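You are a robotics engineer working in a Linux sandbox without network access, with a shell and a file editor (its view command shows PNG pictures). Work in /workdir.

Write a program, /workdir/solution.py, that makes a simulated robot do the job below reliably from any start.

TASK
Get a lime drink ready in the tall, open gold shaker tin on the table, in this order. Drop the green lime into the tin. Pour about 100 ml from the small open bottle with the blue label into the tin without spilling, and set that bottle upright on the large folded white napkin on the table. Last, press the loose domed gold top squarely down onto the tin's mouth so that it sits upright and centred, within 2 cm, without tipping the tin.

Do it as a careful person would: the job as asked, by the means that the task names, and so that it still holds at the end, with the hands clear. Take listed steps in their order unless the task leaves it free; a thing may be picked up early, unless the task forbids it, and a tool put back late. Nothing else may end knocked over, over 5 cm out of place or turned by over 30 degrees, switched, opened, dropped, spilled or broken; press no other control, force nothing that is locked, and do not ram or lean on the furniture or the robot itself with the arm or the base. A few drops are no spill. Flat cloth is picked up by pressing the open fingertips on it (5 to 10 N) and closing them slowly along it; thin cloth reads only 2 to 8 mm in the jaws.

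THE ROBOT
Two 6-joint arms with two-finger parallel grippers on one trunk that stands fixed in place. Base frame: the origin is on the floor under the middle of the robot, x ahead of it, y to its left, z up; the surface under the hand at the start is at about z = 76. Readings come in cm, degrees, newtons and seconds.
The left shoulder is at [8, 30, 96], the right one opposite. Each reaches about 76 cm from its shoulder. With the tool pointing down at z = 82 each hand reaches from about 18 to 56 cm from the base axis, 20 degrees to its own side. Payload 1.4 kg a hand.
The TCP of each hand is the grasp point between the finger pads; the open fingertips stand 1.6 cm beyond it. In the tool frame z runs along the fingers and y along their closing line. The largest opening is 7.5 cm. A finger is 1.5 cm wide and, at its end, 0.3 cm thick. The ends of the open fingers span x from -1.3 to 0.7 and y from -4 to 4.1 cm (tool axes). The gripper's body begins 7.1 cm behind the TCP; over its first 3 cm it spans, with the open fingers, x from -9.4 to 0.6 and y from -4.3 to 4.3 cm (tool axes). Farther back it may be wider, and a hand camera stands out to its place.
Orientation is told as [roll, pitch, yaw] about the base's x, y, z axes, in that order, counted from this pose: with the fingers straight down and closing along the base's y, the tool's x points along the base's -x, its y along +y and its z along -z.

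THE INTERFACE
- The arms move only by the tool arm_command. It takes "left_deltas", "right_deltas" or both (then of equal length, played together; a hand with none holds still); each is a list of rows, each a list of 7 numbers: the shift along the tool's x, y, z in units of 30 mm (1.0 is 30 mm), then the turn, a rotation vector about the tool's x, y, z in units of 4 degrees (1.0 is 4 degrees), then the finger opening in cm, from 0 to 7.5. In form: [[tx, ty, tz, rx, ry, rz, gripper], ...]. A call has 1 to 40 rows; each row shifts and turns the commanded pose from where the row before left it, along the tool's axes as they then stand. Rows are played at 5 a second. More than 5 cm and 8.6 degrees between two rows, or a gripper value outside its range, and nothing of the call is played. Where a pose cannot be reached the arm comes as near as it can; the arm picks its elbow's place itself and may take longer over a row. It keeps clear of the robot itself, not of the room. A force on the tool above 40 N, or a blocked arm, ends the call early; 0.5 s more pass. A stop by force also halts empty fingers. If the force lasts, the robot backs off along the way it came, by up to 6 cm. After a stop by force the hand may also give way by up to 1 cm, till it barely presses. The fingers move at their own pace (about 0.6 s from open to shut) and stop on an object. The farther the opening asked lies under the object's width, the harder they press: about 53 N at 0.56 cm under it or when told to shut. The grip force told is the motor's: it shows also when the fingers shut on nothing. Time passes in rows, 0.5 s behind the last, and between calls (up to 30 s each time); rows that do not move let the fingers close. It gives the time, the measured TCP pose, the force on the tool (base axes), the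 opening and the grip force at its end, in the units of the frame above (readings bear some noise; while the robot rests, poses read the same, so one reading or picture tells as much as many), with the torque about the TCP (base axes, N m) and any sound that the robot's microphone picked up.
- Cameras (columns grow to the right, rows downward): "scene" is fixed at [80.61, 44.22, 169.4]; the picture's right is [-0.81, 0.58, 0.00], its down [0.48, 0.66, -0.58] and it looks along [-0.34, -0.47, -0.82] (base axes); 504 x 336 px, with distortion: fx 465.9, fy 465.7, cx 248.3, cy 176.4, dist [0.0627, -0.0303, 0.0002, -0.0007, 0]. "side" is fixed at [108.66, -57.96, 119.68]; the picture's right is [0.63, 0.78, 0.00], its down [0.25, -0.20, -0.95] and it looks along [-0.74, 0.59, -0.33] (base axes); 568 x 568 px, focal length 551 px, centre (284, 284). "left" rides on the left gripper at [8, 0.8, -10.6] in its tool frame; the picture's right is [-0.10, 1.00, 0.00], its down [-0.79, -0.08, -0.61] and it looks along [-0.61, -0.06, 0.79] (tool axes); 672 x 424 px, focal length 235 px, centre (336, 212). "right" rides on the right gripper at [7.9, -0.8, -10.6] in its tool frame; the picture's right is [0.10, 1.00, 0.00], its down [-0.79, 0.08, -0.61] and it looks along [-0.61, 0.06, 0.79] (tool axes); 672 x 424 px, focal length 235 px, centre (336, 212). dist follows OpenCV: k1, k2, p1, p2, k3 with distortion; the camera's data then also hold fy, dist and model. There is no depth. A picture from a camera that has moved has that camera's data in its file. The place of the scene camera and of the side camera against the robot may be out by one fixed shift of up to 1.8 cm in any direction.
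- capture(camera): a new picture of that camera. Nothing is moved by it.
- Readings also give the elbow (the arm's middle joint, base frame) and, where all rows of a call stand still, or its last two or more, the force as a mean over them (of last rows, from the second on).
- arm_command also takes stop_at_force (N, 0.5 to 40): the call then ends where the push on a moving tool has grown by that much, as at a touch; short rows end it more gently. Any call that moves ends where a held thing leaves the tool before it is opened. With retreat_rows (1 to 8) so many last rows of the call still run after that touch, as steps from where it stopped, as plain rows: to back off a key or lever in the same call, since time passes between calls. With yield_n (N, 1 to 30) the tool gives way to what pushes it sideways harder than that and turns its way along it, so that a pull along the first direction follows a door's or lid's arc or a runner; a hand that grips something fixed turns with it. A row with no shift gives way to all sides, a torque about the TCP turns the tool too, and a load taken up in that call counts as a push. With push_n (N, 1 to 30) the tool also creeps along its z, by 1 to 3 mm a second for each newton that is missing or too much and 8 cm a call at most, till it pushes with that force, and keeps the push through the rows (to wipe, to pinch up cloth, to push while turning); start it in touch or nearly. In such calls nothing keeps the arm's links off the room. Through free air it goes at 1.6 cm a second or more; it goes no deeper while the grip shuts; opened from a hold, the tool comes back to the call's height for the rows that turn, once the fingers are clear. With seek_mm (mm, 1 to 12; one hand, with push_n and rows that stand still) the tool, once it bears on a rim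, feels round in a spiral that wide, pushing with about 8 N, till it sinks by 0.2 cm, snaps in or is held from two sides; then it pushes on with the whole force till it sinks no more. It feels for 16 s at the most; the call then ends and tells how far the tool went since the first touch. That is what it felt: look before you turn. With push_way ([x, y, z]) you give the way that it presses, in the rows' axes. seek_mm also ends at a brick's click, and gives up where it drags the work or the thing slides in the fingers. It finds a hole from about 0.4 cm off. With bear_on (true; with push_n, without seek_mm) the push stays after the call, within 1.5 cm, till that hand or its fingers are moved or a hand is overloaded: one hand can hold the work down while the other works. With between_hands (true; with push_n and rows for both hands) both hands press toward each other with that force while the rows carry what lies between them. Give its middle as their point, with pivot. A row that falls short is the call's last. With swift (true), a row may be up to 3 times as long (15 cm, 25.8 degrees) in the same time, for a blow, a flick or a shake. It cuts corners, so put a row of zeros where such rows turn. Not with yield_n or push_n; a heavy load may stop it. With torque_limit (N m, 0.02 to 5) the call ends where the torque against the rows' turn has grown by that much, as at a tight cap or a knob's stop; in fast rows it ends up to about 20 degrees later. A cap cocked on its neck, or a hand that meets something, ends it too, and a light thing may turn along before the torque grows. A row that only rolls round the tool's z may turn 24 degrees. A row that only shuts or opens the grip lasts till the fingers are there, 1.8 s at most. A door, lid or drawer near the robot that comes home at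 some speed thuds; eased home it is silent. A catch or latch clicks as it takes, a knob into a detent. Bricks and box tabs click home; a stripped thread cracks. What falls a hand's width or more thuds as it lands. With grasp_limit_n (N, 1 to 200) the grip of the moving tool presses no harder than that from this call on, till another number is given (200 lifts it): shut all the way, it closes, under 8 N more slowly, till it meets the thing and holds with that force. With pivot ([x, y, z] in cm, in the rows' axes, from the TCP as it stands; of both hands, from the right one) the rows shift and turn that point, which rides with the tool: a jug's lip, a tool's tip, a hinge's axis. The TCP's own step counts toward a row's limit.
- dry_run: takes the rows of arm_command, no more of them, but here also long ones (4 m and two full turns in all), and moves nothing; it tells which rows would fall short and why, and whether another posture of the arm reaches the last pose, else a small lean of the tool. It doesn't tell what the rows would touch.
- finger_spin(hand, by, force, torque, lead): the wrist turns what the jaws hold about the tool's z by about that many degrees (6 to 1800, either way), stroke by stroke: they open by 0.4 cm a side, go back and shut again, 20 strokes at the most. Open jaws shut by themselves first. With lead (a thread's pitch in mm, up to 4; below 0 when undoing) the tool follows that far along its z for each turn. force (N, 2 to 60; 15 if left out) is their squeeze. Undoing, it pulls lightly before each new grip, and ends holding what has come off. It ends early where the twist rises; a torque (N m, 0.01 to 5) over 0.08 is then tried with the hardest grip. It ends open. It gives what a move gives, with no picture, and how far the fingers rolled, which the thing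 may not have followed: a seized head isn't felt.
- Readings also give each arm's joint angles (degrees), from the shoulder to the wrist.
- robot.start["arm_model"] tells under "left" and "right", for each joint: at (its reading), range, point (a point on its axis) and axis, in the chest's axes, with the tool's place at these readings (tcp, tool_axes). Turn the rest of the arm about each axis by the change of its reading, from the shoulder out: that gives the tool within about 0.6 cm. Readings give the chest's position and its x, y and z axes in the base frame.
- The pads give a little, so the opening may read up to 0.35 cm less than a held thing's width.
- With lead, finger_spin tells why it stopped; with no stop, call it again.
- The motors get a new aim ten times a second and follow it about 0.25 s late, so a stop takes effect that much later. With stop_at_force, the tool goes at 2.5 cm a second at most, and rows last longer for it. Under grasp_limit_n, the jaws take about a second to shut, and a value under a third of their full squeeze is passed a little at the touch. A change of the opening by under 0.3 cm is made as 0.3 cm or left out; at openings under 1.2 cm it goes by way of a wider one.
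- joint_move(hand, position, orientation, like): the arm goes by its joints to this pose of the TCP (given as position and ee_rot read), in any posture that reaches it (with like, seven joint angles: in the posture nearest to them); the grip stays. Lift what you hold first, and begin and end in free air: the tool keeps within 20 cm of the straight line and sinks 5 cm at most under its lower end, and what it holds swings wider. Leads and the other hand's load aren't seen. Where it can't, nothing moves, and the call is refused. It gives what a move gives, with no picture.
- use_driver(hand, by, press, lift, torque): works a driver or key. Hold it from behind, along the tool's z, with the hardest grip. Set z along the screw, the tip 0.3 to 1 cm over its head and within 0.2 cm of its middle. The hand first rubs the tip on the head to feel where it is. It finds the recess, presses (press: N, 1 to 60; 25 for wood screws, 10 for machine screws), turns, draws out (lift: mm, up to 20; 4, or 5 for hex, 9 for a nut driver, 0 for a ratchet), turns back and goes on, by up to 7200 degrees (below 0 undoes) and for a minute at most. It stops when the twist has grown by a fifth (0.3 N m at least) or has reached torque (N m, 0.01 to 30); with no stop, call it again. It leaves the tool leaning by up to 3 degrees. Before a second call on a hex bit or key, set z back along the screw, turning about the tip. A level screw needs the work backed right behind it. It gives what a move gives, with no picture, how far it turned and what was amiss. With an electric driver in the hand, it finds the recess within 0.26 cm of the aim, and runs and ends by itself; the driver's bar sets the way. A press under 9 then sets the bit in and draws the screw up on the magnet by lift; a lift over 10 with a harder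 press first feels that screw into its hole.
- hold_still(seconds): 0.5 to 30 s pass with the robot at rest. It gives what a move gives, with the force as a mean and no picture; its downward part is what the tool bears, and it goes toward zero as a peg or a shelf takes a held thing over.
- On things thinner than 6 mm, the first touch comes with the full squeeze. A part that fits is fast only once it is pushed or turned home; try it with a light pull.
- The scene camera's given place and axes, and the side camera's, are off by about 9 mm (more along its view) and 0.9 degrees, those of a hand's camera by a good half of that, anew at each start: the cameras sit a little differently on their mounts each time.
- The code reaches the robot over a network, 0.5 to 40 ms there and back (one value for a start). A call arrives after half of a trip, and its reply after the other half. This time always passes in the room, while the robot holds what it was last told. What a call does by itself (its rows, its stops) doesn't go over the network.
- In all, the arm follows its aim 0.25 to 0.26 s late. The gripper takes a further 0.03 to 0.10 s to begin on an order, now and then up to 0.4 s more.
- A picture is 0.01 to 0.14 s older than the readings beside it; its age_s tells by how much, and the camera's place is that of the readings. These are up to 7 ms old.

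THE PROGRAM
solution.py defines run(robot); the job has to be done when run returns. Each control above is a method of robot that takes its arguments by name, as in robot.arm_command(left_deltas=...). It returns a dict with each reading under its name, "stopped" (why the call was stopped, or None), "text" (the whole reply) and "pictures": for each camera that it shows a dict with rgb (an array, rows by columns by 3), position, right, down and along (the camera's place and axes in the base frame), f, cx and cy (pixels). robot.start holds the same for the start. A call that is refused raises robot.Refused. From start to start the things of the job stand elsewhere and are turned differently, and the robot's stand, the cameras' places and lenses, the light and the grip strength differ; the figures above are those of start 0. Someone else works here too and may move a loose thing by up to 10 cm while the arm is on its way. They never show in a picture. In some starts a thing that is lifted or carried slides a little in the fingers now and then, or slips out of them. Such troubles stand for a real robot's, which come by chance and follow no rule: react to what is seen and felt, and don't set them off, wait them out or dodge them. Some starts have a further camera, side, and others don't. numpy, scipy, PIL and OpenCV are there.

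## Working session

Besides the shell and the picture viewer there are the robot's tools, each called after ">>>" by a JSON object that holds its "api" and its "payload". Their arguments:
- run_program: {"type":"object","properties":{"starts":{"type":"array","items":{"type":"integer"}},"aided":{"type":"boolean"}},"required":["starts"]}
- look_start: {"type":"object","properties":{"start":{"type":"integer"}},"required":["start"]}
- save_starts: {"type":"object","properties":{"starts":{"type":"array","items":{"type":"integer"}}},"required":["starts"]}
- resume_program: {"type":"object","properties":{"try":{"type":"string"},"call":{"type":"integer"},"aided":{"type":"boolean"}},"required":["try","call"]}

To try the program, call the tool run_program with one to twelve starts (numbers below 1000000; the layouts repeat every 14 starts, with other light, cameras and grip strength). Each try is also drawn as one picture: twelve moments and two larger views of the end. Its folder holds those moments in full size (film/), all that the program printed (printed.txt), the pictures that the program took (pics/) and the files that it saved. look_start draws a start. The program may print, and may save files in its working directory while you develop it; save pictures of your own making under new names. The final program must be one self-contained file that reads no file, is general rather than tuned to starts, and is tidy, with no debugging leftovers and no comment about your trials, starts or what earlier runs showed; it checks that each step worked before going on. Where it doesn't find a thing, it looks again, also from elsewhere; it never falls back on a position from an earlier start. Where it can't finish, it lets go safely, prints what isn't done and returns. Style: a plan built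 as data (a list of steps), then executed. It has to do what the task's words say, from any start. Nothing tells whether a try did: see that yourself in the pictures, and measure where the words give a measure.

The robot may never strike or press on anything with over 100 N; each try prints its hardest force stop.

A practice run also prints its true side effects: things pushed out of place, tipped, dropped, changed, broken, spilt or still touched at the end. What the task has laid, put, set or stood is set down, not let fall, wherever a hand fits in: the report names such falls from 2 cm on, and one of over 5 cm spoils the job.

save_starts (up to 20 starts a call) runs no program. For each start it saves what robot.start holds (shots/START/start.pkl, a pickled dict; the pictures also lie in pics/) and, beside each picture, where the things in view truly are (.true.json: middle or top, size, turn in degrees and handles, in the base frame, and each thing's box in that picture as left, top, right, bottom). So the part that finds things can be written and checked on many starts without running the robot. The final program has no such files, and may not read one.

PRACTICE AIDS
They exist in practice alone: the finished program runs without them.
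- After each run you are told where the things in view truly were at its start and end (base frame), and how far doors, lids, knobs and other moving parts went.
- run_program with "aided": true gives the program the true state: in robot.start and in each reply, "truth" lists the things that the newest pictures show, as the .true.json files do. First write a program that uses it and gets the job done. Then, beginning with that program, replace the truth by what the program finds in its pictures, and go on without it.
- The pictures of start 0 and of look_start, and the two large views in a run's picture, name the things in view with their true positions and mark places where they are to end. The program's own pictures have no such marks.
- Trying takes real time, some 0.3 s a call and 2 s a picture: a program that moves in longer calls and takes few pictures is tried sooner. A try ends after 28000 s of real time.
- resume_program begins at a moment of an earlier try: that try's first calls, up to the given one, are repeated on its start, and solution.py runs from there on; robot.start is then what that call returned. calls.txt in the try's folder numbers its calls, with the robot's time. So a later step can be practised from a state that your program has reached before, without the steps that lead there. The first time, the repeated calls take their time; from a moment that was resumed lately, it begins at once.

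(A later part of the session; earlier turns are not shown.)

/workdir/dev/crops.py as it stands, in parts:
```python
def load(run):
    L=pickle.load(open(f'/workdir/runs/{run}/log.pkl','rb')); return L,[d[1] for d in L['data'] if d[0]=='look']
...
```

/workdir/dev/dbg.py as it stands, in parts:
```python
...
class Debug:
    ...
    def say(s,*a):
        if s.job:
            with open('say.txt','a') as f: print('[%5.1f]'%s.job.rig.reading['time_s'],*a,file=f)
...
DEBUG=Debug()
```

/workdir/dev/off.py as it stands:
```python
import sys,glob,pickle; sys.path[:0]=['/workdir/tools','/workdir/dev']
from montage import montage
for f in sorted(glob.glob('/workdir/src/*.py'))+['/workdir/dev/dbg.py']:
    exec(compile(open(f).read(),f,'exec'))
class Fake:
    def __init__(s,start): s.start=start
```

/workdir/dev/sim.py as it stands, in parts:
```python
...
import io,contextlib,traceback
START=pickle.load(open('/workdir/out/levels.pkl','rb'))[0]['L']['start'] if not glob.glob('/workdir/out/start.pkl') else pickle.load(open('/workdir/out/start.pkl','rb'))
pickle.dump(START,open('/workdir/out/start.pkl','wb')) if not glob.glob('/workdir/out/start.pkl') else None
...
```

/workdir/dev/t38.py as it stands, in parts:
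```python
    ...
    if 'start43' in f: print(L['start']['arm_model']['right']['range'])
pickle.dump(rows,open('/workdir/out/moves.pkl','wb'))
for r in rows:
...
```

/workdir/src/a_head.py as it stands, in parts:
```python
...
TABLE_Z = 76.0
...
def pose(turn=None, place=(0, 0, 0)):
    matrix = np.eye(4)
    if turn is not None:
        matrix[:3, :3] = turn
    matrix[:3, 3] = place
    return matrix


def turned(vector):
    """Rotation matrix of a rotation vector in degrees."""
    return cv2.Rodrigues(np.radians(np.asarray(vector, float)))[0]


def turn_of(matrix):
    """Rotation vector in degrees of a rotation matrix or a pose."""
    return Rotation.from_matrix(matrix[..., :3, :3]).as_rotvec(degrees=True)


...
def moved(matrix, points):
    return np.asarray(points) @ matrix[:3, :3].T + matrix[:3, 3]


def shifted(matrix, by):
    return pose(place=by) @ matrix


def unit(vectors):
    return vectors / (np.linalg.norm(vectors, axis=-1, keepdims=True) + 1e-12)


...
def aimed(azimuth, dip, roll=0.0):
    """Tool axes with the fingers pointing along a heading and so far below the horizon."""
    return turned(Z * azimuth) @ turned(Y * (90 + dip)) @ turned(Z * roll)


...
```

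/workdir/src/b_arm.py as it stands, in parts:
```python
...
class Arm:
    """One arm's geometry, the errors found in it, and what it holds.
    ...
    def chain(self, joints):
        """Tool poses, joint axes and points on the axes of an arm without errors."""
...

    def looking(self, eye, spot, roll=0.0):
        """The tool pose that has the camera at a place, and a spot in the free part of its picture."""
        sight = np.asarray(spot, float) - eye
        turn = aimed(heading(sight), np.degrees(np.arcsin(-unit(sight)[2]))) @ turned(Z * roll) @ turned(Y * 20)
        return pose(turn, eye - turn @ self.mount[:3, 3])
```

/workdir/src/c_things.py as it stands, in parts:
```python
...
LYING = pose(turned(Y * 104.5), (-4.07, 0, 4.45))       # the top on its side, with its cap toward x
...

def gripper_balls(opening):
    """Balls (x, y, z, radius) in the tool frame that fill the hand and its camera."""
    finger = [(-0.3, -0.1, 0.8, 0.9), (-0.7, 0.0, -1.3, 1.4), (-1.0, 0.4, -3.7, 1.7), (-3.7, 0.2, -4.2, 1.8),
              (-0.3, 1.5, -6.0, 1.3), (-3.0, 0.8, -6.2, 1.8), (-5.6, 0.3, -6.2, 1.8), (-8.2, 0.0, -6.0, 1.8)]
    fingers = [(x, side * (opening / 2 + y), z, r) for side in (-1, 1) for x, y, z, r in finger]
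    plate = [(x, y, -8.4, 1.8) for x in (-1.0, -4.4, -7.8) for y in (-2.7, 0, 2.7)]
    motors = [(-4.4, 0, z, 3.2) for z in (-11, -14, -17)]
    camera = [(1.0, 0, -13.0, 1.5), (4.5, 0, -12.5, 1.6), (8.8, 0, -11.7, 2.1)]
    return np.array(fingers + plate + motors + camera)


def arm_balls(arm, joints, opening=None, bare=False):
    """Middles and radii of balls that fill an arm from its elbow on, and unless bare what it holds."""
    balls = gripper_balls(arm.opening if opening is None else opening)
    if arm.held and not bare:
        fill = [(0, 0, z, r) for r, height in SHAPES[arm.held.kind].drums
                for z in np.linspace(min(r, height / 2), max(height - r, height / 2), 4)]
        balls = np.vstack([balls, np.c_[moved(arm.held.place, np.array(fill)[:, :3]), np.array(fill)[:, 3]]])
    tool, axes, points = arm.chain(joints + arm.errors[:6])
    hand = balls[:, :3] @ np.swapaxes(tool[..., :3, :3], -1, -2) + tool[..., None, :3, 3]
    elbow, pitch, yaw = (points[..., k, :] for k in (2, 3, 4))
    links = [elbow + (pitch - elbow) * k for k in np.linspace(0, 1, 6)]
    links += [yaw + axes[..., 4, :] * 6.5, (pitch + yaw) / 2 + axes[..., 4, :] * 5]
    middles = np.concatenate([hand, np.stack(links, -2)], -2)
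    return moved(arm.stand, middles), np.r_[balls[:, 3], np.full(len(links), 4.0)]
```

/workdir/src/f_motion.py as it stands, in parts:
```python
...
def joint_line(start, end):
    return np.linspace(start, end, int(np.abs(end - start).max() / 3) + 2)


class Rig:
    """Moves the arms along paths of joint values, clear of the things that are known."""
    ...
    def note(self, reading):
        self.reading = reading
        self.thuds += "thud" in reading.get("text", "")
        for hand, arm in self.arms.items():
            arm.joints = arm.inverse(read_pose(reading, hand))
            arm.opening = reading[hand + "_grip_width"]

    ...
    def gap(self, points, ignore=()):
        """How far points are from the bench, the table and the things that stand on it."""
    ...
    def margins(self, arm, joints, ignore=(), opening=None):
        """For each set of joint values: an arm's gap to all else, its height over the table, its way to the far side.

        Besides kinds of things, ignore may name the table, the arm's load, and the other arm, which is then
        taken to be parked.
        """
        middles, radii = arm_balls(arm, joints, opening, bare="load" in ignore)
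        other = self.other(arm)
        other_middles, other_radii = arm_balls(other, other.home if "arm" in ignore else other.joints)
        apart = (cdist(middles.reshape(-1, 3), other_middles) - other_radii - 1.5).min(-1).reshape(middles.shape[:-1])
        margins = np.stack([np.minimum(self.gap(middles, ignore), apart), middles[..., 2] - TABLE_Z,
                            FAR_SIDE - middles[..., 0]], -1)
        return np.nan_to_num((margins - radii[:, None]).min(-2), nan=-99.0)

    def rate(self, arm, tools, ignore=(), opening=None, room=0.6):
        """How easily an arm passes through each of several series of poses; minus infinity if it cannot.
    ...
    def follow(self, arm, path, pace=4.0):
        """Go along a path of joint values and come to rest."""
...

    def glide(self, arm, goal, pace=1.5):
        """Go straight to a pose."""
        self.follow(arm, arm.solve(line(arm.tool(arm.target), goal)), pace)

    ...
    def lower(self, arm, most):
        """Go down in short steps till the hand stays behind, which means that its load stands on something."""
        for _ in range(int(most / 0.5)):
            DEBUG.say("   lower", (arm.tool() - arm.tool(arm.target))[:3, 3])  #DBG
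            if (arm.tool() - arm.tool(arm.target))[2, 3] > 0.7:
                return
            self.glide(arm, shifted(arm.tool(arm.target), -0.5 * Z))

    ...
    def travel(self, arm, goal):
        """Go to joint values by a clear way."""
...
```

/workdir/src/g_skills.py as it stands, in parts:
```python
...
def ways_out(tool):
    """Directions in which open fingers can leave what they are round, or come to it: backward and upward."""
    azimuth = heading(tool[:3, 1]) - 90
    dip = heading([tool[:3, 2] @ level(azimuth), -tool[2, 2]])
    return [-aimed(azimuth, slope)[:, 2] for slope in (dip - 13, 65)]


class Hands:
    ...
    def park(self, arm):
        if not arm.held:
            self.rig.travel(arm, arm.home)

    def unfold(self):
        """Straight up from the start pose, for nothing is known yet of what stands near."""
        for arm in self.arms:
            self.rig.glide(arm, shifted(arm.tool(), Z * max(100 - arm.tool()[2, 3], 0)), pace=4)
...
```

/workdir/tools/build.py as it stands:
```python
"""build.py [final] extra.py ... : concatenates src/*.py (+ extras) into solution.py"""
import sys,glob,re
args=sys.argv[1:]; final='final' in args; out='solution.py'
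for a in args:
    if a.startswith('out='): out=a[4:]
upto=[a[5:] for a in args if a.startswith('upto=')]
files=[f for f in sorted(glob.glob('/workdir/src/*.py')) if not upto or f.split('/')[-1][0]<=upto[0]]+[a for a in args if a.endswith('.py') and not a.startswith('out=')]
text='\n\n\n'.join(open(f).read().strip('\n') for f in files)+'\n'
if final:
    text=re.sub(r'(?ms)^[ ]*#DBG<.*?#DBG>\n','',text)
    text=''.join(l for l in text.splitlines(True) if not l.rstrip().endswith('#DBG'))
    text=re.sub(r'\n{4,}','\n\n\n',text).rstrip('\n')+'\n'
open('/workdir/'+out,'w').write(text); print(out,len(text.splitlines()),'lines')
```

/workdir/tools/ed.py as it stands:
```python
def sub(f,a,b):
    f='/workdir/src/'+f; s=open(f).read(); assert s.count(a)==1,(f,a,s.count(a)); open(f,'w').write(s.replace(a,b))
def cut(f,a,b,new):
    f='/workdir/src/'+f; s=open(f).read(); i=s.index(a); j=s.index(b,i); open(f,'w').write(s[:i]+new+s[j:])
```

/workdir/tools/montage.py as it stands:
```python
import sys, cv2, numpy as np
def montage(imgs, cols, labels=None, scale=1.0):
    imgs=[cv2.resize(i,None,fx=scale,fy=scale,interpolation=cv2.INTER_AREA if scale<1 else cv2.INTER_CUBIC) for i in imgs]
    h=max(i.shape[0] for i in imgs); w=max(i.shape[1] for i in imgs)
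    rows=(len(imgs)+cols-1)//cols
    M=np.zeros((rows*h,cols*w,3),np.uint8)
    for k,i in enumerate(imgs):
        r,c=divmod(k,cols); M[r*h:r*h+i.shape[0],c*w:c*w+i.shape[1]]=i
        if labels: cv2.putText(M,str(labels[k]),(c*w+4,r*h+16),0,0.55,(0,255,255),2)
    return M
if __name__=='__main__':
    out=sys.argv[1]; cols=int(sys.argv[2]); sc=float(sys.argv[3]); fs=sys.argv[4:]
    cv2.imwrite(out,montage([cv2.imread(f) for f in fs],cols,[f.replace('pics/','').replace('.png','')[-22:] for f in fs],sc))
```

```bash
cd /workdir && cat > dev/t39.py <<'E'
exec(open('/workdir/dev/off.py').read())
np.set_printoptions(precision=1,suppress=True,linewidth=200)
L=pickle.load(open(f'/workdir/runs/{sys.argv[1]}/log.pkl','rb')); st=L['start']
arm=Arm(sys.argv[2],st); print(arm.foot,arm.shoulder,arm.upper,arm.fore,arm.crook,arm.rest,st[sys.argv[2]+'_joint angles'],st[sys.argv[2]+'_position'],st[sys.argv[2]+'_ee_rot'])
for d in L['data']:
    if d[0]=='move' and d[1]==arm.hand:
        C,R=arm.chain(d[4])[0],arm.chain(d[3])[0]
        print(d[2][-1],'lag',d[3]-d[4],'pos',C[:3,3],'d',(R-C)[:3,3],turn_of(R[:3,:3]@C[:3,:3].T))
E
python3 dev/t39.py 032_start43 right | cut -c1-170 | head -30;  python3 dev/t39.py 027_start29 right | cut -c1-170 | head -24
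```

```text
[  6. -30.  96.] 2.000024999843752 26.394730534710906 25.229867221212245 13.765177197331525 [-0.3 26.9 93.2 59.7 -0.3 -0.3] [-0.3, 26.7, 0.0, 93.4, 59.7, 90.3, -0.3] [39.
[-0.3 25.2 69.1 85.5 -0.3 -0.2] lag [-0.2 -0.7  1.1 -0.4  0.  -0.2] pos [ 39.8 -30.3 100. ] d [-0.3 -0.1 -0.1] [-0. -0.  0.]
[20.  0. 80. 85.  0.  0.] lag [-0.5  0.5 -0.4  0.2  0.1 -0.2] pos [ 31.4 -20.7 108.2] d [ 0.2 -0.2 -0. ] [-0.1  0.3 -0.3]
[-13.3  11.7  77.3  80.8  35.  -34.5] lag [ 0.3 -0.6  0.7 -0.1 -0.5  0.5] pos [ 39.  -30.1 105.5] d [-0.3  0.1 -0. ] [-0.3  0.3 -0.2]
[20.  0. 80. 85.  0.  0.] lag [-0.5  0.1  0.3 -0.6  0.6 -0.6] pos [ 31.4 -20.7 108.2] d [ 0.2 -0.  -0.2] [ 0.4 -0.1  0.3]
[ 45.    2.7  94.5  59.  -28.8   5.3] lag [-0.2 -0.6  0.2  0.2  0.3 -0.2] pos [ 34.8 -11.9 103.2] d [-0.1 -0.2  0.1] [0.2 0.1 0. ]
[20.  0. 80. 85.  0.  0.] lag [ 0.   0.3  0.5 -0.3 -0.3 -0.1] pos [ 31.4 -20.7 108.2] d [ 0.1 -0.1 -0.4] [-0.5  0.5  0. ]
[10.6 13.2 75.5 62.7  8.5 29.3] lag [ 0.  -0.5  0.8  0.   0.  -0.3] pos [ 44.7 -18.1 105.8] d [-0.3 -0.1 -0.1] [-0.2  0.3  0.3]
[20.  0. 80. 85.  0.  0.] lag [-0.5  0.6 -0.4 -0.3  0.5  0.1] pos [ 31.4 -20.7 108.2] d [ 0.3  0.  -0.1] [ 0.5  0.1 -0.5]
[-11.6 -16.1 116.3  62.3  26.5 -60.5] lag [ 0.1  0.6 -0.9  0.6 -0.6 -0.1] pos [ 31.3 -31.1  99.4] d [ 0.1 -0.2  0.1] [-0.5  0.4  0. ]
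[20.  0. 80. 85.  0.  0.] lag [-0.2 -0.2  0.1 -0.1  0.2 -0.4] pos [ 31.4 -20.7 108.2] d [-0.  -0.1  0.1] [ 0.2 -0.2  0.2]
[ 35.6   0.  112.3  35.4  -0.5  -0.7] lag [-0.2 -0.1 -0.6  0.7  0.1  0.1] pos [35.4 -9.2 96. ] d [ 0.  -0.1  0.3] [ 0.1  0.1 -0.2]
[20.  0. 80. 85.  0.  0.] lag [ 0.4  0.   0.5 -0.2 -0.2 -0.2] pos [ 31.4 -20.7 108.2] d [-0.1  0.1 -0.2] [-0.3  0.3  0.5]
[ 38.8 -31.2 130.7  60.9 -24.4  51.5] lag [-0.2 -0.  -0.2  0.5  0.2 -0.3] pos [ 23. -21.  97.] d [-0.1 -0.1  0.1] [-0.1  0.3  0.1]
[ 14.2 -44.1 136.9  55.1  -0.9   0.2] lag [ 1.7  1.1 -0.8  0.8 -2.   4.1] pos [ 22.9 -26.   97.1] d [-0.1  0.2  0. ] [ 0.2  1.1 -2.8]
[-13.3 -32.6 131.5  60.5  24.4 -53.1] lag [ 1.5 -1.2  1.1 -0.7 -1.7  4.3] pos [ 25.2 -30.8  97. ] d [-0.4  0.3 -0.3] [ 0.   1.  -2.8]
[-19.4 -18.  122.7  68.   29.8 -81.8] lag [ 0.3 -1.1  1.4 -0.8 -0.7  3.4] pos [ 27.7 -32.9  96.8] d [-0.5  0.1 -0.4] [ 0.1  1.2 -2.7]
[ -34.9  -11.   122.6   83.5   69.1 -110.6] lag [-0.1 -3.1  1.8 -4.2 -0.3  6.4] pos [ 29.6 -29.4 101.4] d [-0.2 -0.  -0.1] [-0.3  0.9 -2.3]
[20.  0. 80. 85.  0.  0.] lag [-0.8  0.8 -0.   0.   0.2  1.6] pos [ 31.4 -20.7 108.2] d [ 0.2 -0.1 -0.3] [ 0.3  0.9 -2.2]
[-19.9 -10.9 117.5  72.1  30.2 -93.8] lag [ 0.2 -0.6  0.7 -0.5 -0.6  3.3] pos [ 29.2 -33.5  96.7] d [-0.4  0.  -0.1] [-0.1  1.3 -2.7]
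[-34.5 -10.7 117.2  72.4  30.1 -94.5] lag [-0.6 -1.3  1.3 -0.3 -0.6  2.2] pos [ 27.6 -39.3  96.7] d [-0.7 -0.  -0.2] [ 0.   1.  -2.6]
[ -34.9   -7.2  133.7   68.6   69.  -110.5] lag [-0.6 -3.3  2.4 -4.1 -0.3  5.8] pos [ 29.6 -29.3  95.4] d [-0.3 -0.2 -0.2] [-0.4  0.8 -2.6]
[ -34.9   -7.2  133.7   68.6   69.  -110.5] lag [-0.5 -3.2  2.3 -4.  -0.4  5.7] pos [ 29.6 -29.3  95.4] d [-0.3 -0.1 -0.2] [-0.4  0.8 -2.5]
[ -31.3   -3.9  139.7   50.1   69.8 -100.5] lag [-0.5 -3.8  2.8 -4.8 -0.7  6.4] pos [ 30.9 -28.7  91.7] d [-0.3 -0.2 -0. ] [-0.6  0.6 -2.7]
[-31.8 -15.  128.6  66.3  69.1 -93.9] lag [-0.1 -2.7  3.3 -5.5 -0.1  7. ] pos [ 30.6 -28.9  99.8] d [-0.3  0.1 -0.6] [ 0.8  1.4 -2.6]
[20.  0. 80. 85.  0.  0.] lag [-0.9  0.9 -0.2 -0.   0.3  1.9] pos [ 31.4 -20.7 108.2] d [ 0.3 -0.1 -0.3] [ 0.5  0.9 -2.6]
[ -8.  -38.2 134.3  57.3  17.9 -35.7] lag [ 1.9 -0.5 -0.3  0.8 -2.3  4.3] pos [ 24.4 -29.9  97.1] d [-0.4  0.3  0.1] [-0.   1.2 -2.7]
[ -20.4  -11.8  123.3   80.7   69.4 -107.2] lag [ 0.4 -3.5  2.9 -6.5  0.   8.6] pos [ 28.9 -23.5 101.3] d [-0.1  0.1 -0.3] [-0.1  1.  -2.6]
[20.  0. 80. 85.  0.  0.] lag [-0.9  0.8 -0.5  0.4  0.4  1.6] pos [ 31.4 -20.7 108.2] d [ 0.2 -0.1 -0.1] [ 0.5  0.9 -2.4]
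[-20.3 -10.9 117.3  72.2  30.1 -93.5] lag [ 0.  -0.8  0.8 -0.1 -0.7  3. ] pos [ 29.2 -33.8  96.8] d [-0.6  0.  -0.1] [-0.1  1.5 -2.6]
[  6. -30.  96.] 2.000024999843752 26.394688859692966 25.23072927998713 13.773808671751297 [ 0.3 26.7 93.2 59.7  0.3 -0.3] [0.3, 26.7, 0.0, 93.2, 59.7, 89.7, -0.3] [39.85
[ 0.3 25.1 69.2 85.3  0.3 -0.3] lag [ 0.  -0.2  0.4 -0.1 -0.   0. ] pos [ 39.9 -29.7 100. ] d [-0.1  0.  -0.1] [-0.   0.1  0. ]
[20.  0. 80. 85.  0.  0.] lag [-0.5  0.5 -0.5  0.4  0.1  0. ] pos [ 31.4 -20.8 108.2] d [ 0.1 -0.2 -0. ] [-0.1  0.5 -0.5]
[-12.3  10.7  78.4  79.3  34.8 -32.5] lag [ 0.  -0.5  0.5  0.3 -0.5  0. ] pos [ 39.  -29.5 105.6] d [-0.3 -0.1 -0. ] [-0.5  0.4 -0.1]
[20.  0. 80. 85.  0.  0.] lag [-0.4  0.4  0.1 -0.4  0.4 -0.5] pos [ 31.4 -20.8 108.2] d [ 0.3 -0.  -0.2] [0.2 0.2 0.2]
[ 45.7   5.2  92.5  58.8 -28.9   6.7] lag [-0.2 -0.3 -0.6  0.5  0.6 -0.1] pos [ 35.4 -10.8 102.9] d [-0.  -0.   0.4] [0.6 0.1 0.1]
[20.  0. 80. 85.  0.  0.] lag [ 0.4  0.5  0.5 -0.3 -0.5  0.5] pos [ 31.4 -20.8 108.2] d [ 0.1  0.1 -0.4] [-0.6  0.5 -0.2]
[ 36.2   4.1 107.6  36.   -0.8   0.2] lag [-0.2 -0.2 -0.4  0.2  0.1  0. ] pos [36.7 -7.8 96.2] d [ 0.1 -0.   0.4] [ 0.3 -0.3 -0.2]
[20.  0. 80. 85.  0.  0.] lag [ 0.2 -0.   0.7 -0.3 -0.3 -0. ] pos [ 31.4 -20.8 108.2] d [-0.1 -0.  -0.3] [-0.4  0.3  0.1]
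[ 35.3 -28.3 129.   58.1 -23.2  47.8] lag [ 0.2  0.5 -0.5  0.7  0.   0.3] pos [ 24.8 -21.   97.2] d [-0.1  0.   0.1] [-0.2  0.5 -0.1]
[ 15.9 -39.5 135.   52.4  -1.9   2.1] lag [ 0.7  0.5 -0.4  0.2 -0.8  0.6] pos [ 24.6 -25.1  97.3] d [0.1 0.1 0.1] [-0.4  0.2 -0.2]
[ -7.1 -31.5 130.8  57.8  22.3 -46.4] lag [ 0.5 -0.3  0.7 -0.4 -0.6  0.5] pos [ 26.2 -29.2  97.2] d [-0.1  0.  -0.3] [-0.3  0.2 -0.2]
[-14.  -19.2 123.1  65.8  29.2 -75.3] lag [ 0.5 -0.5  0.8 -0.8 -0.6  1. ] pos [ 28.1 -31.   97.1] d [-0.1  0.1 -0.3] [-0.4  0.1 -0.5]
[ -20.1  -11.6  123.1   82.    69.4 -108.3] lag [ 0.1 -0.3  0.3 -0.2 -0.7  0.3] pos [ 28.7 -23.4 101.5] d [-0.2 -0.  -0.2] [-0.6  0.2  0.2]
[ -34.8   -7.2  133.7   68.6   69.2 -110.3] lag [ 0.  -0.2 -0.1  0.4 -0.3 -0.4] pos [ 29.6 -29.3  95.5] d [-0.1  0.   0. ] [-0.4 -0.   0.3]
[ -34.8   -7.2  133.7   68.6   69.2 -110.3] lag [ 0.1 -0.1 -0.1  0.6 -0.4 -0.5] pos [ 29.6 -29.3  95.5] d [-0.1  0.   0. ] [-0.4 -0.   0.4]
[-29.7  -7.6 142.6  46.8  70.  -95.9] lag [-0.4 -0.1  0.2  0.1 -0.5 -0.6] pos [ 30.4 -27.7  91.9] d [-0.1 -0.2 -0.2] [-0.6 -0.  -0.2]
[-25.5  -5.8 149.9  26.2  69.9 -83.7] lag [-0.1 -0.5  0.1 -0.4 -0.2  0.3] pos [ 31.  -26.3  88.9] d [ 0.1 -0.2  0.1] [-0.5 -0.5 -0.3]
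[-22.5  -2.4 154.6  10.2  69.3 -75.5] lag [-0.2 -0.4 -0.1 -0.2  0.1  0.3] pos [ 31.5 -25.4  86.7] d [ 0.2 -0.1  0.2] [-0.  -0.5 -0.2]
[-20.3   2.  157.9  -2.9  68.6 -69.6] lag [-0.1 -0.4 -0.  -0.6  0.3  0.5] pos [ 31.8 -24.7  84.9] d [ 0.2 -0.   0.3] [ 0.2 -0.5 -0.1]
[-20.3   2.  157.9  -2.9  68.6 -69.6] lag [-0.  -0.6  0.1 -0.8  0.1  1. ] pos [ 31.7 -24.7  84.7] d [ 0.2 -0.   0.3] [ 0.1 -0.5 -0.3]
[-20.3  -8.7 153.7  11.9  68.6 -69.5] lag [ 0.1  0.5  1.3  0.5 -2.8  0.3] pos [ 32.2 -24.5  89.7] d [-0.8 -0.2 -1.4] [-1.5  3.2 -1.1]
[-20.2 -14.4 149.4  21.8  68.6 -69.5] lag [-0.   1.1  1.   0.7 -2.8 -0.4] pos [ 32.2 -24.5  92.8] d [-0.6 -0.3 -1.5] [-1.7  3.1 -1. ]
[-20.2 -18.5 144.5  30.8  68.6 -69.4] lag [ 0.1  0.7  1.3  0.4 -2.8  0.3] pos [ 32.2 -24.4  95.8] d [-0.6 -0.3 -1.6] [-1.5  3.4 -1.1]
```

```bash
cd /workdir && grep -m2 LAG runs/032_start43/say.txt; grep -E " 13[0-9]\.[0-9] s" runs/032_start43/calls.txt; cp solution.py out/sol_dbg.py; cat > solution.py <<'E'
def run(robot):
    print(robot.start['text'])
    print([k for k in robot.start])
E
```

```text
[138.6] LAG right [ 1.71  1.12 -0.77  0.83 -1.96  4.11]
[141.6] LAG right [ 1.47 -1.19  1.15 -0.71 -1.71  4.28]
69 131.2 s capture
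70 135.5 s arm_command
71 135.5 s capture
72 138.6 s arm_command
73 138.6 s capture
```

>>> {"api": "resume_program", "payload": {"try": "runs/032_start43", "call": 72, "aided": true}}

```text
start 43: the program ran to its end; ended at 139 s after 0 calls; force stops 0; side effects: none; picture: runs/033_start43/film.png
truly, at the start (base frame, cm): lime middle [34.3, 17.2, 78.3], turned -102.0 degrees; cocktail shaker middle [43.4, -4.8, 83.1], turned 151.0 degrees; soda water bottle middle [32.1, -24.5, 84.1], turned 22.0 degrees; folded napkin middle [65.0, -7.2, 76.3], turned 102.0 degrees; shaker top middle [48.9, 22.8, 80.6], turned -60.0 degrees; dip dish middle [62.0, -36.0, 78.0], turned -90.0 degrees; record brush middle [64.0, 30.0, 77.1], turned -98.0 degrees; coaster middle [64.0, 44.0, 76.3], turned -80.0 degrees; tumbler middle [63.0, -51.0, 80.6], turned -90.0 degrees; coaster middle [64.0, 56.0, 76.3], turned -90.0 degrees; wine glass middle [76.0, -46.0, 86.2], turned -90.0 degrees; foil capsule middle [76.9, -17.9, 97.9], turned 90.0 degrees; screw cap middle [77.1, -10.3, 90.0], turned 90.0 degrees; whisky bottle middle [83.5, 26.5, 91.1], turned -102.0 degrees; whisky bottle middle [83.0, 38.5, 94.3], turned -80.0 degrees
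truly, at the end (base frame, cm): lime middle [43.4, -5.0, 79.1], turned -56.0 degrees; cocktail shaker middle [43.4, -4.8, 83.1], turned 151.0 degrees; soda water bottle middle [32.1, -24.5, 84.1], turned 22.0 degrees; folded napkin middle [65.0, -7.2, 76.3], turned 102.0 degrees; shaker top middle [48.9, 22.8, 80.6], turned -60.0 degrees; dip dish middle [62.0, -36.0, 78.0], turned -90.0 degrees
time_s: 138.6
left_position: [31.51, 20.81, 107.86]
left_ee_rot: [0.3, -14.4, -20.0]
left_ft_force: [0.1, 0.2, -1.8]
left_wrist_torque: [0.01, -0.03, 0.0]
left_grip_width: 7.49
left_finger_force: 0.1
left_joint angles: [20.0, 0.3, 0.0, 80.5, 84.7, 90.2, 0.0]
left_elbow: [8.0, 29.3, 122.41]
right_position: [22.8, -25.71, 97.13]
right_ee_rot: [-0.3, -31.1, 10.9]
right_ft_force: [-0.5, 0.6, 1.0]
right_wrist_torque: [-0.02, 0.05, -0.03]
right_grip_width: 7.49
right_finger_force: 0.1
right_joint angles: [16.0, -43.1, 0.0, 136.1, 56.0, 92.9, 4.3]
right_elbow: [-9.39, -34.4, 115.31]
right joints allow a turn about the tool's z of: [110.0, 0.0]
chest position: [-0.02, 0.02, 95.99]
chest axes: [[1.0, 0.0, 0.0], [0.0, 1.0, 0.0], [0.0, 0.0, 1.0]]
['stopped', 'text', 'time_s', 'left_position', 'left_ee_rot', 'left_ft_force', 'left_wrist_torque', 'left_grip_width', 'left_finger_force', 'left_joint angles', 'left_elbow', 'right_position', 'right_ee_rot', 'right_ft_force', 'right_wrist_torque', 'right_grip_width', 'right_finger_force', 'right_joint angles', 'right_elbow', "right joints allow a turn about the tool's z of", 'chest position', 'chest axes', 'truth', 'pictures', 'arm_model']
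```

```bash
cd /workdir && cat > dev/exp14.py <<'E'
def run(robot):
    L=pickle.load(open('/workdir/runs/032_start43/log.pkl','rb'))
    class R:
        start=L['start']
        def __getattr__(s,k): return getattr(robot,k)
    rig=Rig(R()); rig.note(robot.start); arm=rig.arms['right']
    arm.target=np.array([14.2,-44.1,136.9,55.1,-0.9,0.2]); arm.command=arm.chain(arm.target)[0]
    def show(tag):
        C,T=arm.command,arm.chain(arm.joints)[0]; print(tag,rig.reading['time_s'],(T-C)[:3,3],turn_of(T[:3,:3]@C[:3,:3].T))
    def sync():
        o=Rotation.from_matrix(arm.command[:3,:3]@aimed(0,90).T).as_euler('xyz',degrees=True)
        try: rig.note(robot.joint_move(hand='right',position=arm.command[:3,3].tolist(),orientation=o.tolist(),like=list(rig.reading['right_joint angles']))); print(rig.reading['stopped'],rig.reading['text'][:60].replace('\n',' '))
        except robot.Refused as e: print('refused',e)
    show('start'); sync(); show('sync in place')
    rig.follow(arm,joint_line(arm.target,arm.home)); show('home'); sync(); show('sync at home')
    for k in range(3):
        rig.follow(arm,joint_line(arm.target,arm.home+[20,5,-10,-10,20,20])); show('away')
        rig.follow(arm,joint_line(arm.target,arm.home)); show('home'); sync(); show('sync at home')
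    # where does the robot keep clear of itself?
    rng=np.random.default_rng(0); out=[]
    for k in range(400):
        q=np.array([rng.uniform(-30,50),rng.uniform(-55,5),rng.uniform(120,165),rng.uniform(0,85),rng.uniform(-70,70),rng.uniform(-110,110)])
        T=arm.chain(q)[0]; b,r=arm_balls(arm,q); d=(np.linalg.norm(b-arm.foot,axis=1)-r).min()
        if not 2<d<11 or rig.margins(arm,q[None])[0,0]<0.3: continue
        rows=[]; c=arm.command
        for n in arm.chain(np.linspace(arm.home,q,9)[1:])[0]:
            s=np.linalg.inv(c)@n; rows.append([*(s[:3,3]/3),*(turn_of(s)/4),7.5]); c=n
        try: t=robot.dry_run(right_deltas=np.array(rows).tolist())['text']
        except robot.Refused as e: t='REF '+str(e)
        out.append((q,d,t))
    pickle.dump(out,open('self.pkl','wb'))
E
python3 tools/build.py dev/dbg.py dev/exp14.py
```

```text
solution.py 1881 lines
```

>>> {"api": "resume_program", "payload": {"try": "runs/032_start43", "call": 72, "aided": true}}

```text
start 43: the program ran to its end; ended at 160 s after 79 calls; force stops 0; side effects: none; picture: runs/034_start43/film.png
truly, at the start (base frame, cm): lime middle [34.3, 17.2, 78.3], turned -102.0 degrees; cocktail shaker middle [43.4, -4.8, 83.1], turned 151.0 degrees; soda water bottle middle [32.1, -24.5, 84.1], turned 22.0 degrees; folded napkin middle [65.0, -7.2, 76.3], turned 102.0 degrees; shaker top middle [48.9, 22.8, 80.6], turned -60.0 degrees; dip dish middle [62.0, -36.0, 78.0], turned -90.0 degrees; record brush middle [64.0, 30.0, 77.1], turned -98.0 degrees; coaster middle [64.0, 44.0, 76.3], turned -80.0 degrees; tumbler middle [63.0, -51.0, 80.6], turned -90.0 degrees; coaster middle [64.0, 56.0, 76.3], turned -90.0 degrees; wine glass middle [76.0, -46.0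, 86.2], turned -90.0 degrees; foil capsule middle [76.9, -17.9, 97.9], turned 90.0 degrees; screw cap middle [77.1, -10.3, 90.0], turned 90.0 degrees; whisky bottle middle [83.5, 26.5, 91.1], turned -102.0 degrees; whisky bottle middle [83.0, 38.5, 94.3], turned -80.0 degrees
truly, at the end (base frame, cm): cocktail shaker middle [43.4, -4.8, 83.1], turned 151.0 degrees; soda water bottle middle [32.1, -24.5, 84.1], turned 22.0 degrees; folded napkin middle [65.0, -7.2, 76.3], turned 102.0 degrees; shaker top middle [48.9, 22.8, 80.6], turned -60.0 degrees; screw cap middle [76.2, -17.9, 112.7], turned 90.0 degrees
start 138.6 [-0.12  0.24  0.06] [ 0.18  1.07 -2.82]
refused it found no way there; nothing moved
sync in place 138.6 [-0.12  0.24  0.06] [ 0.18  1.07 -2.82]
home 140.8 [ 0.21 -0.28 -0.32] [ 0.15  0.47 -2.82]
None time_s: 141.5 left_position: [31.52, 20.81, 107.87] left_ee_
sync at home 141.5 [ 0.09 -0.04 -0.11] [-0.16  0.16 -0.43]
away 144.0 [ 0.13 -0.14 -0.21] [-0.54 -0.17 -0.3 ]
home 146.6 [ 0.27  0.29 -0.05] [0.36 0.13 0.1 ]
None time_s: 147.3 left_position: [31.51, 20.82, 107.91] left_ee_
sync at home 147.3 [ 0.14  0.24 -0.12] [0.33 0.23 0.1 ]
away 149.8 [ 0.06 -0.29 -0.11] [-0.71 -0.23 -0.07]
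home 152.3 [ 0.15 -0.01  0.04] [0.24 0.19 0.08]
None time_s: 153.1 left_position: [31.51, 20.83, 107.93] left_ee_
sync at home 153.1 [0.11 0.11 0.03] [0.24 0.19 0.28]
away 155.6 [-0.02 -0.19 -0.18] [-0.36 -0.1  -0.32]
home 158.2 [ 0.19  0.29 -0.09] [ 0.37 -0.18  0.08]
None time_s: 158.9 left_position: [31.5, 20.83, 107.94] left_ee_r
sync at home 158.9 [ 0.19  0.29 -0.09] [ 0.37 -0.18  0.08]
```

```bash
cd /workdir && cat > dev/t40.py <<'E'
exec(open('/workdir/dev/off.py').read())
np.set_printoptions(precision=0,suppress=True,linewidth=200)
out=pickle.load(open('/workdir/runs/034_start43/self.pkl','rb')); st=pickle.load(open('/workdir/out/start.pkl','rb')); arm=Arm('right',st)
def own(q):
    b,r=arm_balls(arm,q); _,_,P=arm.chain(q); up=np.linspace(P[1],P[2],8)
    return (cdist(b[:-8],up).min(1)-r[:-8]).min(), (np.linalg.norm(b-arm.foot,axis=1)-r).min()
print(len(out)); 
for q,d,t in sorted(out,key=lambda o:own(o[0])[0])[:34]: print(q,'%.1f %.1f'%own(q),t[:110].replace('\n',' '))
print('bad beyond', [(q,own(q),t[:100]) for q,d,t in sorted(out,key=lambda o:own(o[0])[0])[34:] if 'short' in t and 'no row' not in t.lower()][:5])
print('failing',own(np.array([14.2,-44.1,136.9,55.1,-0.9,0.2])),'ok',own(np.array([15.9,-39.5,135.,52.4,-1.9,2.1])),own(np.array([-20.3,2.,157.9,-2.9,68.6,-69.6])),own(np.array([-20.3,-8.7,153.7,11.9,68.6,-69.5])))
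rows=pickle.load(open('/workdir/out/moves.pkl','rb'))
v=sorted([(own(r[2]),r[0]) for r in rows if r[1]=='right' and r[2][2]>120]); print([(round(a[0],1),round(a[1],1),n[-7:]) for a,n in v[:25]])
E
python3 dev/t40.py | sed 's/np.float64//g' | cut -c1-700
```

```text
67
[ 42. -30. 155.  85. -59.  46.] -0.7 2.3 right hand would fall short: row 6, 7, 8 (row 6: the arm would meet the robot's body; short by 1.9 cm and 5.0 
[-26. -30. 151.  77.  62. -26.] 0.4 3.9 right hand would fall short: row 6, 7, 8 (row 6: the arm would meet the robot's body; short by 0.6 cm and 2.0 
[ 43. -10. 142.  72. -69.  37.] 0.5 2.8 right hand would fall short: row 7, 8 (row 7: the arm would meet the robot's body; short by 1.1 cm and 5.0 deg
[-30.  -9. 148.  81.  60. -17.] 0.8 6.7 right hand would fall short: row 7, 8 (row 7: the arm would meet the robot's body; short by 1.9 cm and 13.0 de
[ 39.  -9. 135.  79.  50. -25.] 1.3 7.2 right hand would fall short: row 8 (row 8: the arm would meet the robot's body; short by 1.9 cm and 4.0 degree
[ 30. -25. 136.  76.  52. -26.] 1.4 5.5 right hand would fall short: row 8 (row 8: the arm would meet the robot's body; short by 2.2 cm and 5.0 degree
[ 18. -35. 138.  76. -38.  27.] 1.5 5.0 right hand would fall short: row 8 (row 8: the arm would meet the robot's body; short by 2.1 cm and 4.0 degree
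[  2.  -0. 145.  49. -43.   6.] 2.1 3.8 right hand would fall short: row 8 (row 8: the arm would meet the robot's body; short by 4.2 cm and 6.0 degree
[-24. -49. 158.  30.  10.   1.] 2.3 3.8 right hand would fall short: row 7, 8 (row 7: the arm would meet the robot's body; short by 2.6 cm and 5.0 deg
[-18. -50. 153.  73.  55.   2.] 2.4 5.6 right hand would fall short: row 7, 8 (row 7: the arm would meet the robot's body; short by 2.3 cm and 8.0 deg
[-16. -25. 136.  71.  -4.  12.] 2.7 7.2 right hand would fall short: row 8 (row 8: the arm would meet the robot's body; short by 0.7 cm and 1.0 degree
[ 20. -22. 137.  62.  61. -23.] 3.0 5.1 right hand would fall short: row 8 (row 8: the arm would meet the robot's body; short by 1.3 cm and 4.0 degree
[-13. -26. 133.  75. -62.  33.] 3.1 5.9 right hand would fall short: row 8 (row 8: the arm would meet the robot's body; short by 1.0 cm and 3.0 degree
[  7. -21. 145.  46.   9. -18.] 3.1 4.7 every row is in reach
[-21. -26. 152.  79.  49. 104.] 3.6 4.7 right hand would fall short: row 7, 8 (row 7: the arm would meet the robot's body; short by 0.5 cm and 7.0 deg
[ 10. -29. 147.  72. -29. -51.] 3.7 5.3 right hand would fall short: row 8 (row 8: the arm would meet the robot's body; short by 1.7 cm and 4.0 degree
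[-16.  -4. 140.  48.  37.  -5.] 4.0 5.8 every row is in reach
[ -4. -20. 125.  85.  22.  -8.] 4.0 10.0 every row is in reach
[ 24. -21. 148.  76. -46. -77.] 4.3 5.7 right hand would fall short: row 8 (row 8: the arm would meet the robot's body; short by 1.7 cm and 10.0 degre
[-17. -31. 142.  42.  45.  -1.] 4.5 5.9 every row is in reach
[ 27.  -4. 151.  31.  11.  14.] 4.5 5.9 right hand would fall short: row 8 (row 8: the arm would meet the robot's body; short by 2.4 cm and 1.0 degree
[   8.  -33.  152.   69.  -51. -101.] 4.8 6.3 right hand would fall short: row 8 (row 8: the arm would meet the robot's body; short by 0.9 cm and 5.0 degree
[ 17. -29. 147.  60.  69.  13.] 4.9 9.3 every row is in reach
[-28. -32. 159.  11. -69.  -4.] 5.2 6.7 every row is in reach
[ 43. -37. 139.  48. -20. -10.] 5.2 6.6 every row is in reach
[-18. -41. 140.  72.  21. -50.] 5.4 6.7 every row is in reach
[ 18. -46. 136.  73.  -4. -36.] 5.4 7.0 every row is in reach
[ 40.  -6. 150.  81.  60.  55.] 5.5 6.9 every row is in reach
[-22. -55. 135.  84. -33.  73.] 5.6 6.9 every row is in reach
[  5. -52. 134.  78.  14. -88.] 5.6 7.3 every row is in reach
[ 38. -47. 143.  34.  41.  -8.] 5.7 7.4 every row is in reach
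[ 41. -24. 135.  85. -26. -70.] 5.7 7.6 every row is in reach
[-22. -34. 128.  63.  19.   1.] 5.7 8.9 every row is in reach
[-19. -48. 144.  48.   3.  25.] 5.7 6.6 every row is in reach
bad beyond []
failing ((3.549926384786453), (5.228454792493663)) ok ((4.85390857507922), (6.467324246798659)) ((14.657935623736726), (13.125271340988085)) ((14.83894857914326), (14.367579737170885))
[((3.6), (5.2), 'start43'), ((4.2), (5.8), '_start1'), ((4.4), (5.9), 'start15'), ((4.5), (6.0), 'start15'), ((4.8), (6.4), 'start29'), ((5.3), (7.1), '_start2'), ((7.6), (9.3), 'start30'), ((7.9), (9.7), '_start2'), ((7.9), (9.8), 'start44'), ((8.2), (9.4), 'start43'), ((10.3), (12.2), 'start39'), ((10.7), (12.2), 'start15'), ((10.7), (12.6), 'start30'), ((10.8), (12.2), 'start15'), ((10.8), (12.7), '_start2'), ((11.0), (12.5), '_start1'), ((11.1), (12.5), 'start29'), ((11.3), (12.8), 'start43'), ((11.4), (12.8), 'start43'), ((11.5), (13.0), 'start15'), ((11.6), (13.1), '_start1'), ((11.8), (13.4), 'start15'), ((11.8), (13.8), 'start36'), ((11.9), (13.8), 'start36'), ((11.9), (13.4), 'start
```

```bash
cd /workdir && python3 - <<'E'
import sys; sys.path.insert(0,'tools')
from ed import *
# own upper arm
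sub('b_arm.py','''    def looking(self, eye''','''    def from_upper_arm(self, joints, points):
        """How far points are from the upper arm's axis, for each set of joint values."""
        ends = moved(self.stand, self.chain(joints + self.errors[:6])[2][..., None, 1:3, :])
        offsets, along = points - ends[..., 0, :], unit(ends[..., 1, :] - ends[..., 0, :])
        return np.linalg.norm(offsets - along * (offsets * along).sum(-1, keepdims=True).clip(0, self.upper), axis=-1)

    def looking(self, eye''')
sub('c_things.py','''def arm_balls(arm''','''def arm_balls(arm''')
sub('f_motion.py','''        margins = np.stack([np.minimum(self.gap(middles, ignore), apart), middles[..., 2] - TABLE_Z,
''','''        hand = np.s_[..., :-LINK_BALLS]
        apart[hand] = np.minimum(apart, arm.from_upper_arm(joints, middles) - 5.2)[hand]
        margins = np.stack([np.minimum(self.gap(middles, ignore), apart), middles[..., 2] - TABLE_Z,
''')
sub('c_things.py','''    links = [elbow + (pitch - elbow) * k for k in np.linspace(0, 1, 6)]
''','''    links = [elbow + (pitch - elbow) * k for k in np.linspace(0, 1, LINK_BALLS - 2)]
''')
sub('c_things.py','''np.full(len(links), 4.0)]''','''np.full(LINK_BALLS, 4.0)]''')
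sub('c_things.py','''def gripper_balls(opening):''','''LINK_BALLS = 8              # so many balls fill the forearm and the wrist


def gripper_balls(opening):''')
sub('c_things.py','''    """Middles and radii of balls that fill an arm from its elbow on, and unless bare what it holds."""''','''    """Middles and radii of balls that fill the hand, unless bare what it holds, and the arm up to its elbow."""''')
# resync
sub('f_motion.py','''    def glide(self, arm''','''    def restate(self, arm):
        """Tell the motors their pose outright: rows that fell short have not added up to it."""
        turn = Rotation.from_matrix(arm.command[:3, :3] @ aimed(0, 90).T).as_euler("xyz", degrees=True)
        with suppress(self.robot.Refused):
            self.note(self.robot.joint_move(hand=arm.hand, position=arm.command[:3, 3].tolist(), orientation=turn.tolist(),
                                            like=list(self.reading[arm.hand + "_joint angles"])))
        DEBUG.say("LAG restated", arm.joints - arm.target)  #DBG

    def glide(self, arm''')
sub('g_skills.py','''            self.rig.travel(arm, arm.home)

''','''            self.rig.travel(arm, arm.home)
            if np.abs(arm.joints - arm.target).max() > 1.3:
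                self.rig.restate(arm)

''')
E
cat dev/dbg.py | sed -n 20,32p
```

```text
            start=robot.start
            def __getattr__(_,name):
                def call(**kw):
                    r=getattr(robot,name)(**kw)
                    if name=='capture': s.last=r
                    extra=[l for l in r['text'].splitlines() if 'sound' in l or 'heard' in l or 'stopped' in l or 'microph' in l]
                    if extra: s.say('!!',extra)
                    return r
                return call
        rig.robot=Spy()
    def say(s,*a):
        if s.job:
            with open('say.txt','a') as f: print('[%5.1f]'%s.job.rig.reading['time_s'],*a,file=f)
```

```bash
cd /workdir && sed -i 's/^            start=robot.start$/            start=robot.start; Refused=robot.Refused/' dev/dbg.py && cat > dev/t41.py <<'E'
exec(open('/workdir/dev/off.py').read())
np.set_printoptions(precision=0,suppress=True,linewidth=200)
st=pickle.load(open('/workdir/out/start.pkl','rb')); rig=Rig(Fake(st))
for a in rig.arms.values(): a.joints=a.target=a.home
base=list(zip((110, 102, 94, 80, 68, 68, 55, 45),(0,)*5+(180,)*3))
def feas(x,y,az,opts,leans,pull,out):
    place=pose(turned(Z*az),(x,y,76)); axis=(place@LYING)[:3,2]
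    for arm in rig.arms.values():
        G=[pose(turned(axis*l)@aimed(az+t+s,d),moved(place,(3.3,0,2.6))) for d,t in opts for s in (0,-8,8) for l in leans]
        lift=Z+pull*unit((arm.foot-place[:3,3])*[1,1,0])
        S=[[shifted(g,ways_out(g)[w]*k) for k in (out,4,0)]+[shifted(g,lift*h) for h in (3,6,10)] for g in G for w in (0,1)]
        if np.isfinite(rig.rate(arm,S,('table','arm'),7.5)).any(): return 1
    return 0
for name,args in dict(now=(base,(0,),0,8),pull=(base,(0,),.5,8),lean=(base,(0,-13,13),0,8),both=(base,(0,-13,13),.5,8),more=(base+[(60,0),(35,180),(80,180)],(0,-13,13),.5,8)).items():
    print(name,np.array([[100*np.mean([feas(x,y,az,*args) for az in range(0,360,20)]) for x in (36,44,52,56,60,64,68)] for y in (0,15,30)]).round().tolist())
E
time python3 dev/t41.py
```

```text
now [[100.0, 100.0, 61.0, 50.0, 50.0, 39.0, 0.0], [100.0, 100.0, 100.0, 72.0, 39.0, 33.0, 28.0], [100.0, 100.0, 100.0, 100.0, 39.0, 39.0, 28.0]]
pull [[100.0, 100.0, 61.0, 61.0, 50.0, 39.0, 28.0], [100.0, 100.0, 100.0, 100.0, 44.0, 39.0, 33.0], [94.0, 100.0, 100.0, 100.0, 89.0, 39.0, 39.0]]
lean [[100.0, 100.0, 100.0, 61.0, 61.0, 50.0, 39.0], [100.0, 100.0, 100.0, 100.0, 72.0, 44.0, 39.0], [100.0, 100.0, 100.0, 100.0, 94.0, 50.0, 39.0]]
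both [[100.0, 100.0, 100.0, 83.0, 61.0, 50.0, 39.0], [100.0, 100.0, 100.0, 100.0, 89.0, 44.0, 44.0], [94.0, 100.0, 100.0, 100.0, 100.0, 72.0, 39.0]]
more [[100.0, 100.0, 100.0, 100.0, 61.0, 50.0, 50.0], [100.0, 100.0, 100.0, 100.0, 100.0, 78.0, 44.0], [100.0, 100.0, 100.0, 100.0, 100.0, 94.0, 39.0]]
real	1m56.894s
user	1m49.697s
sys	0m7.275s
```

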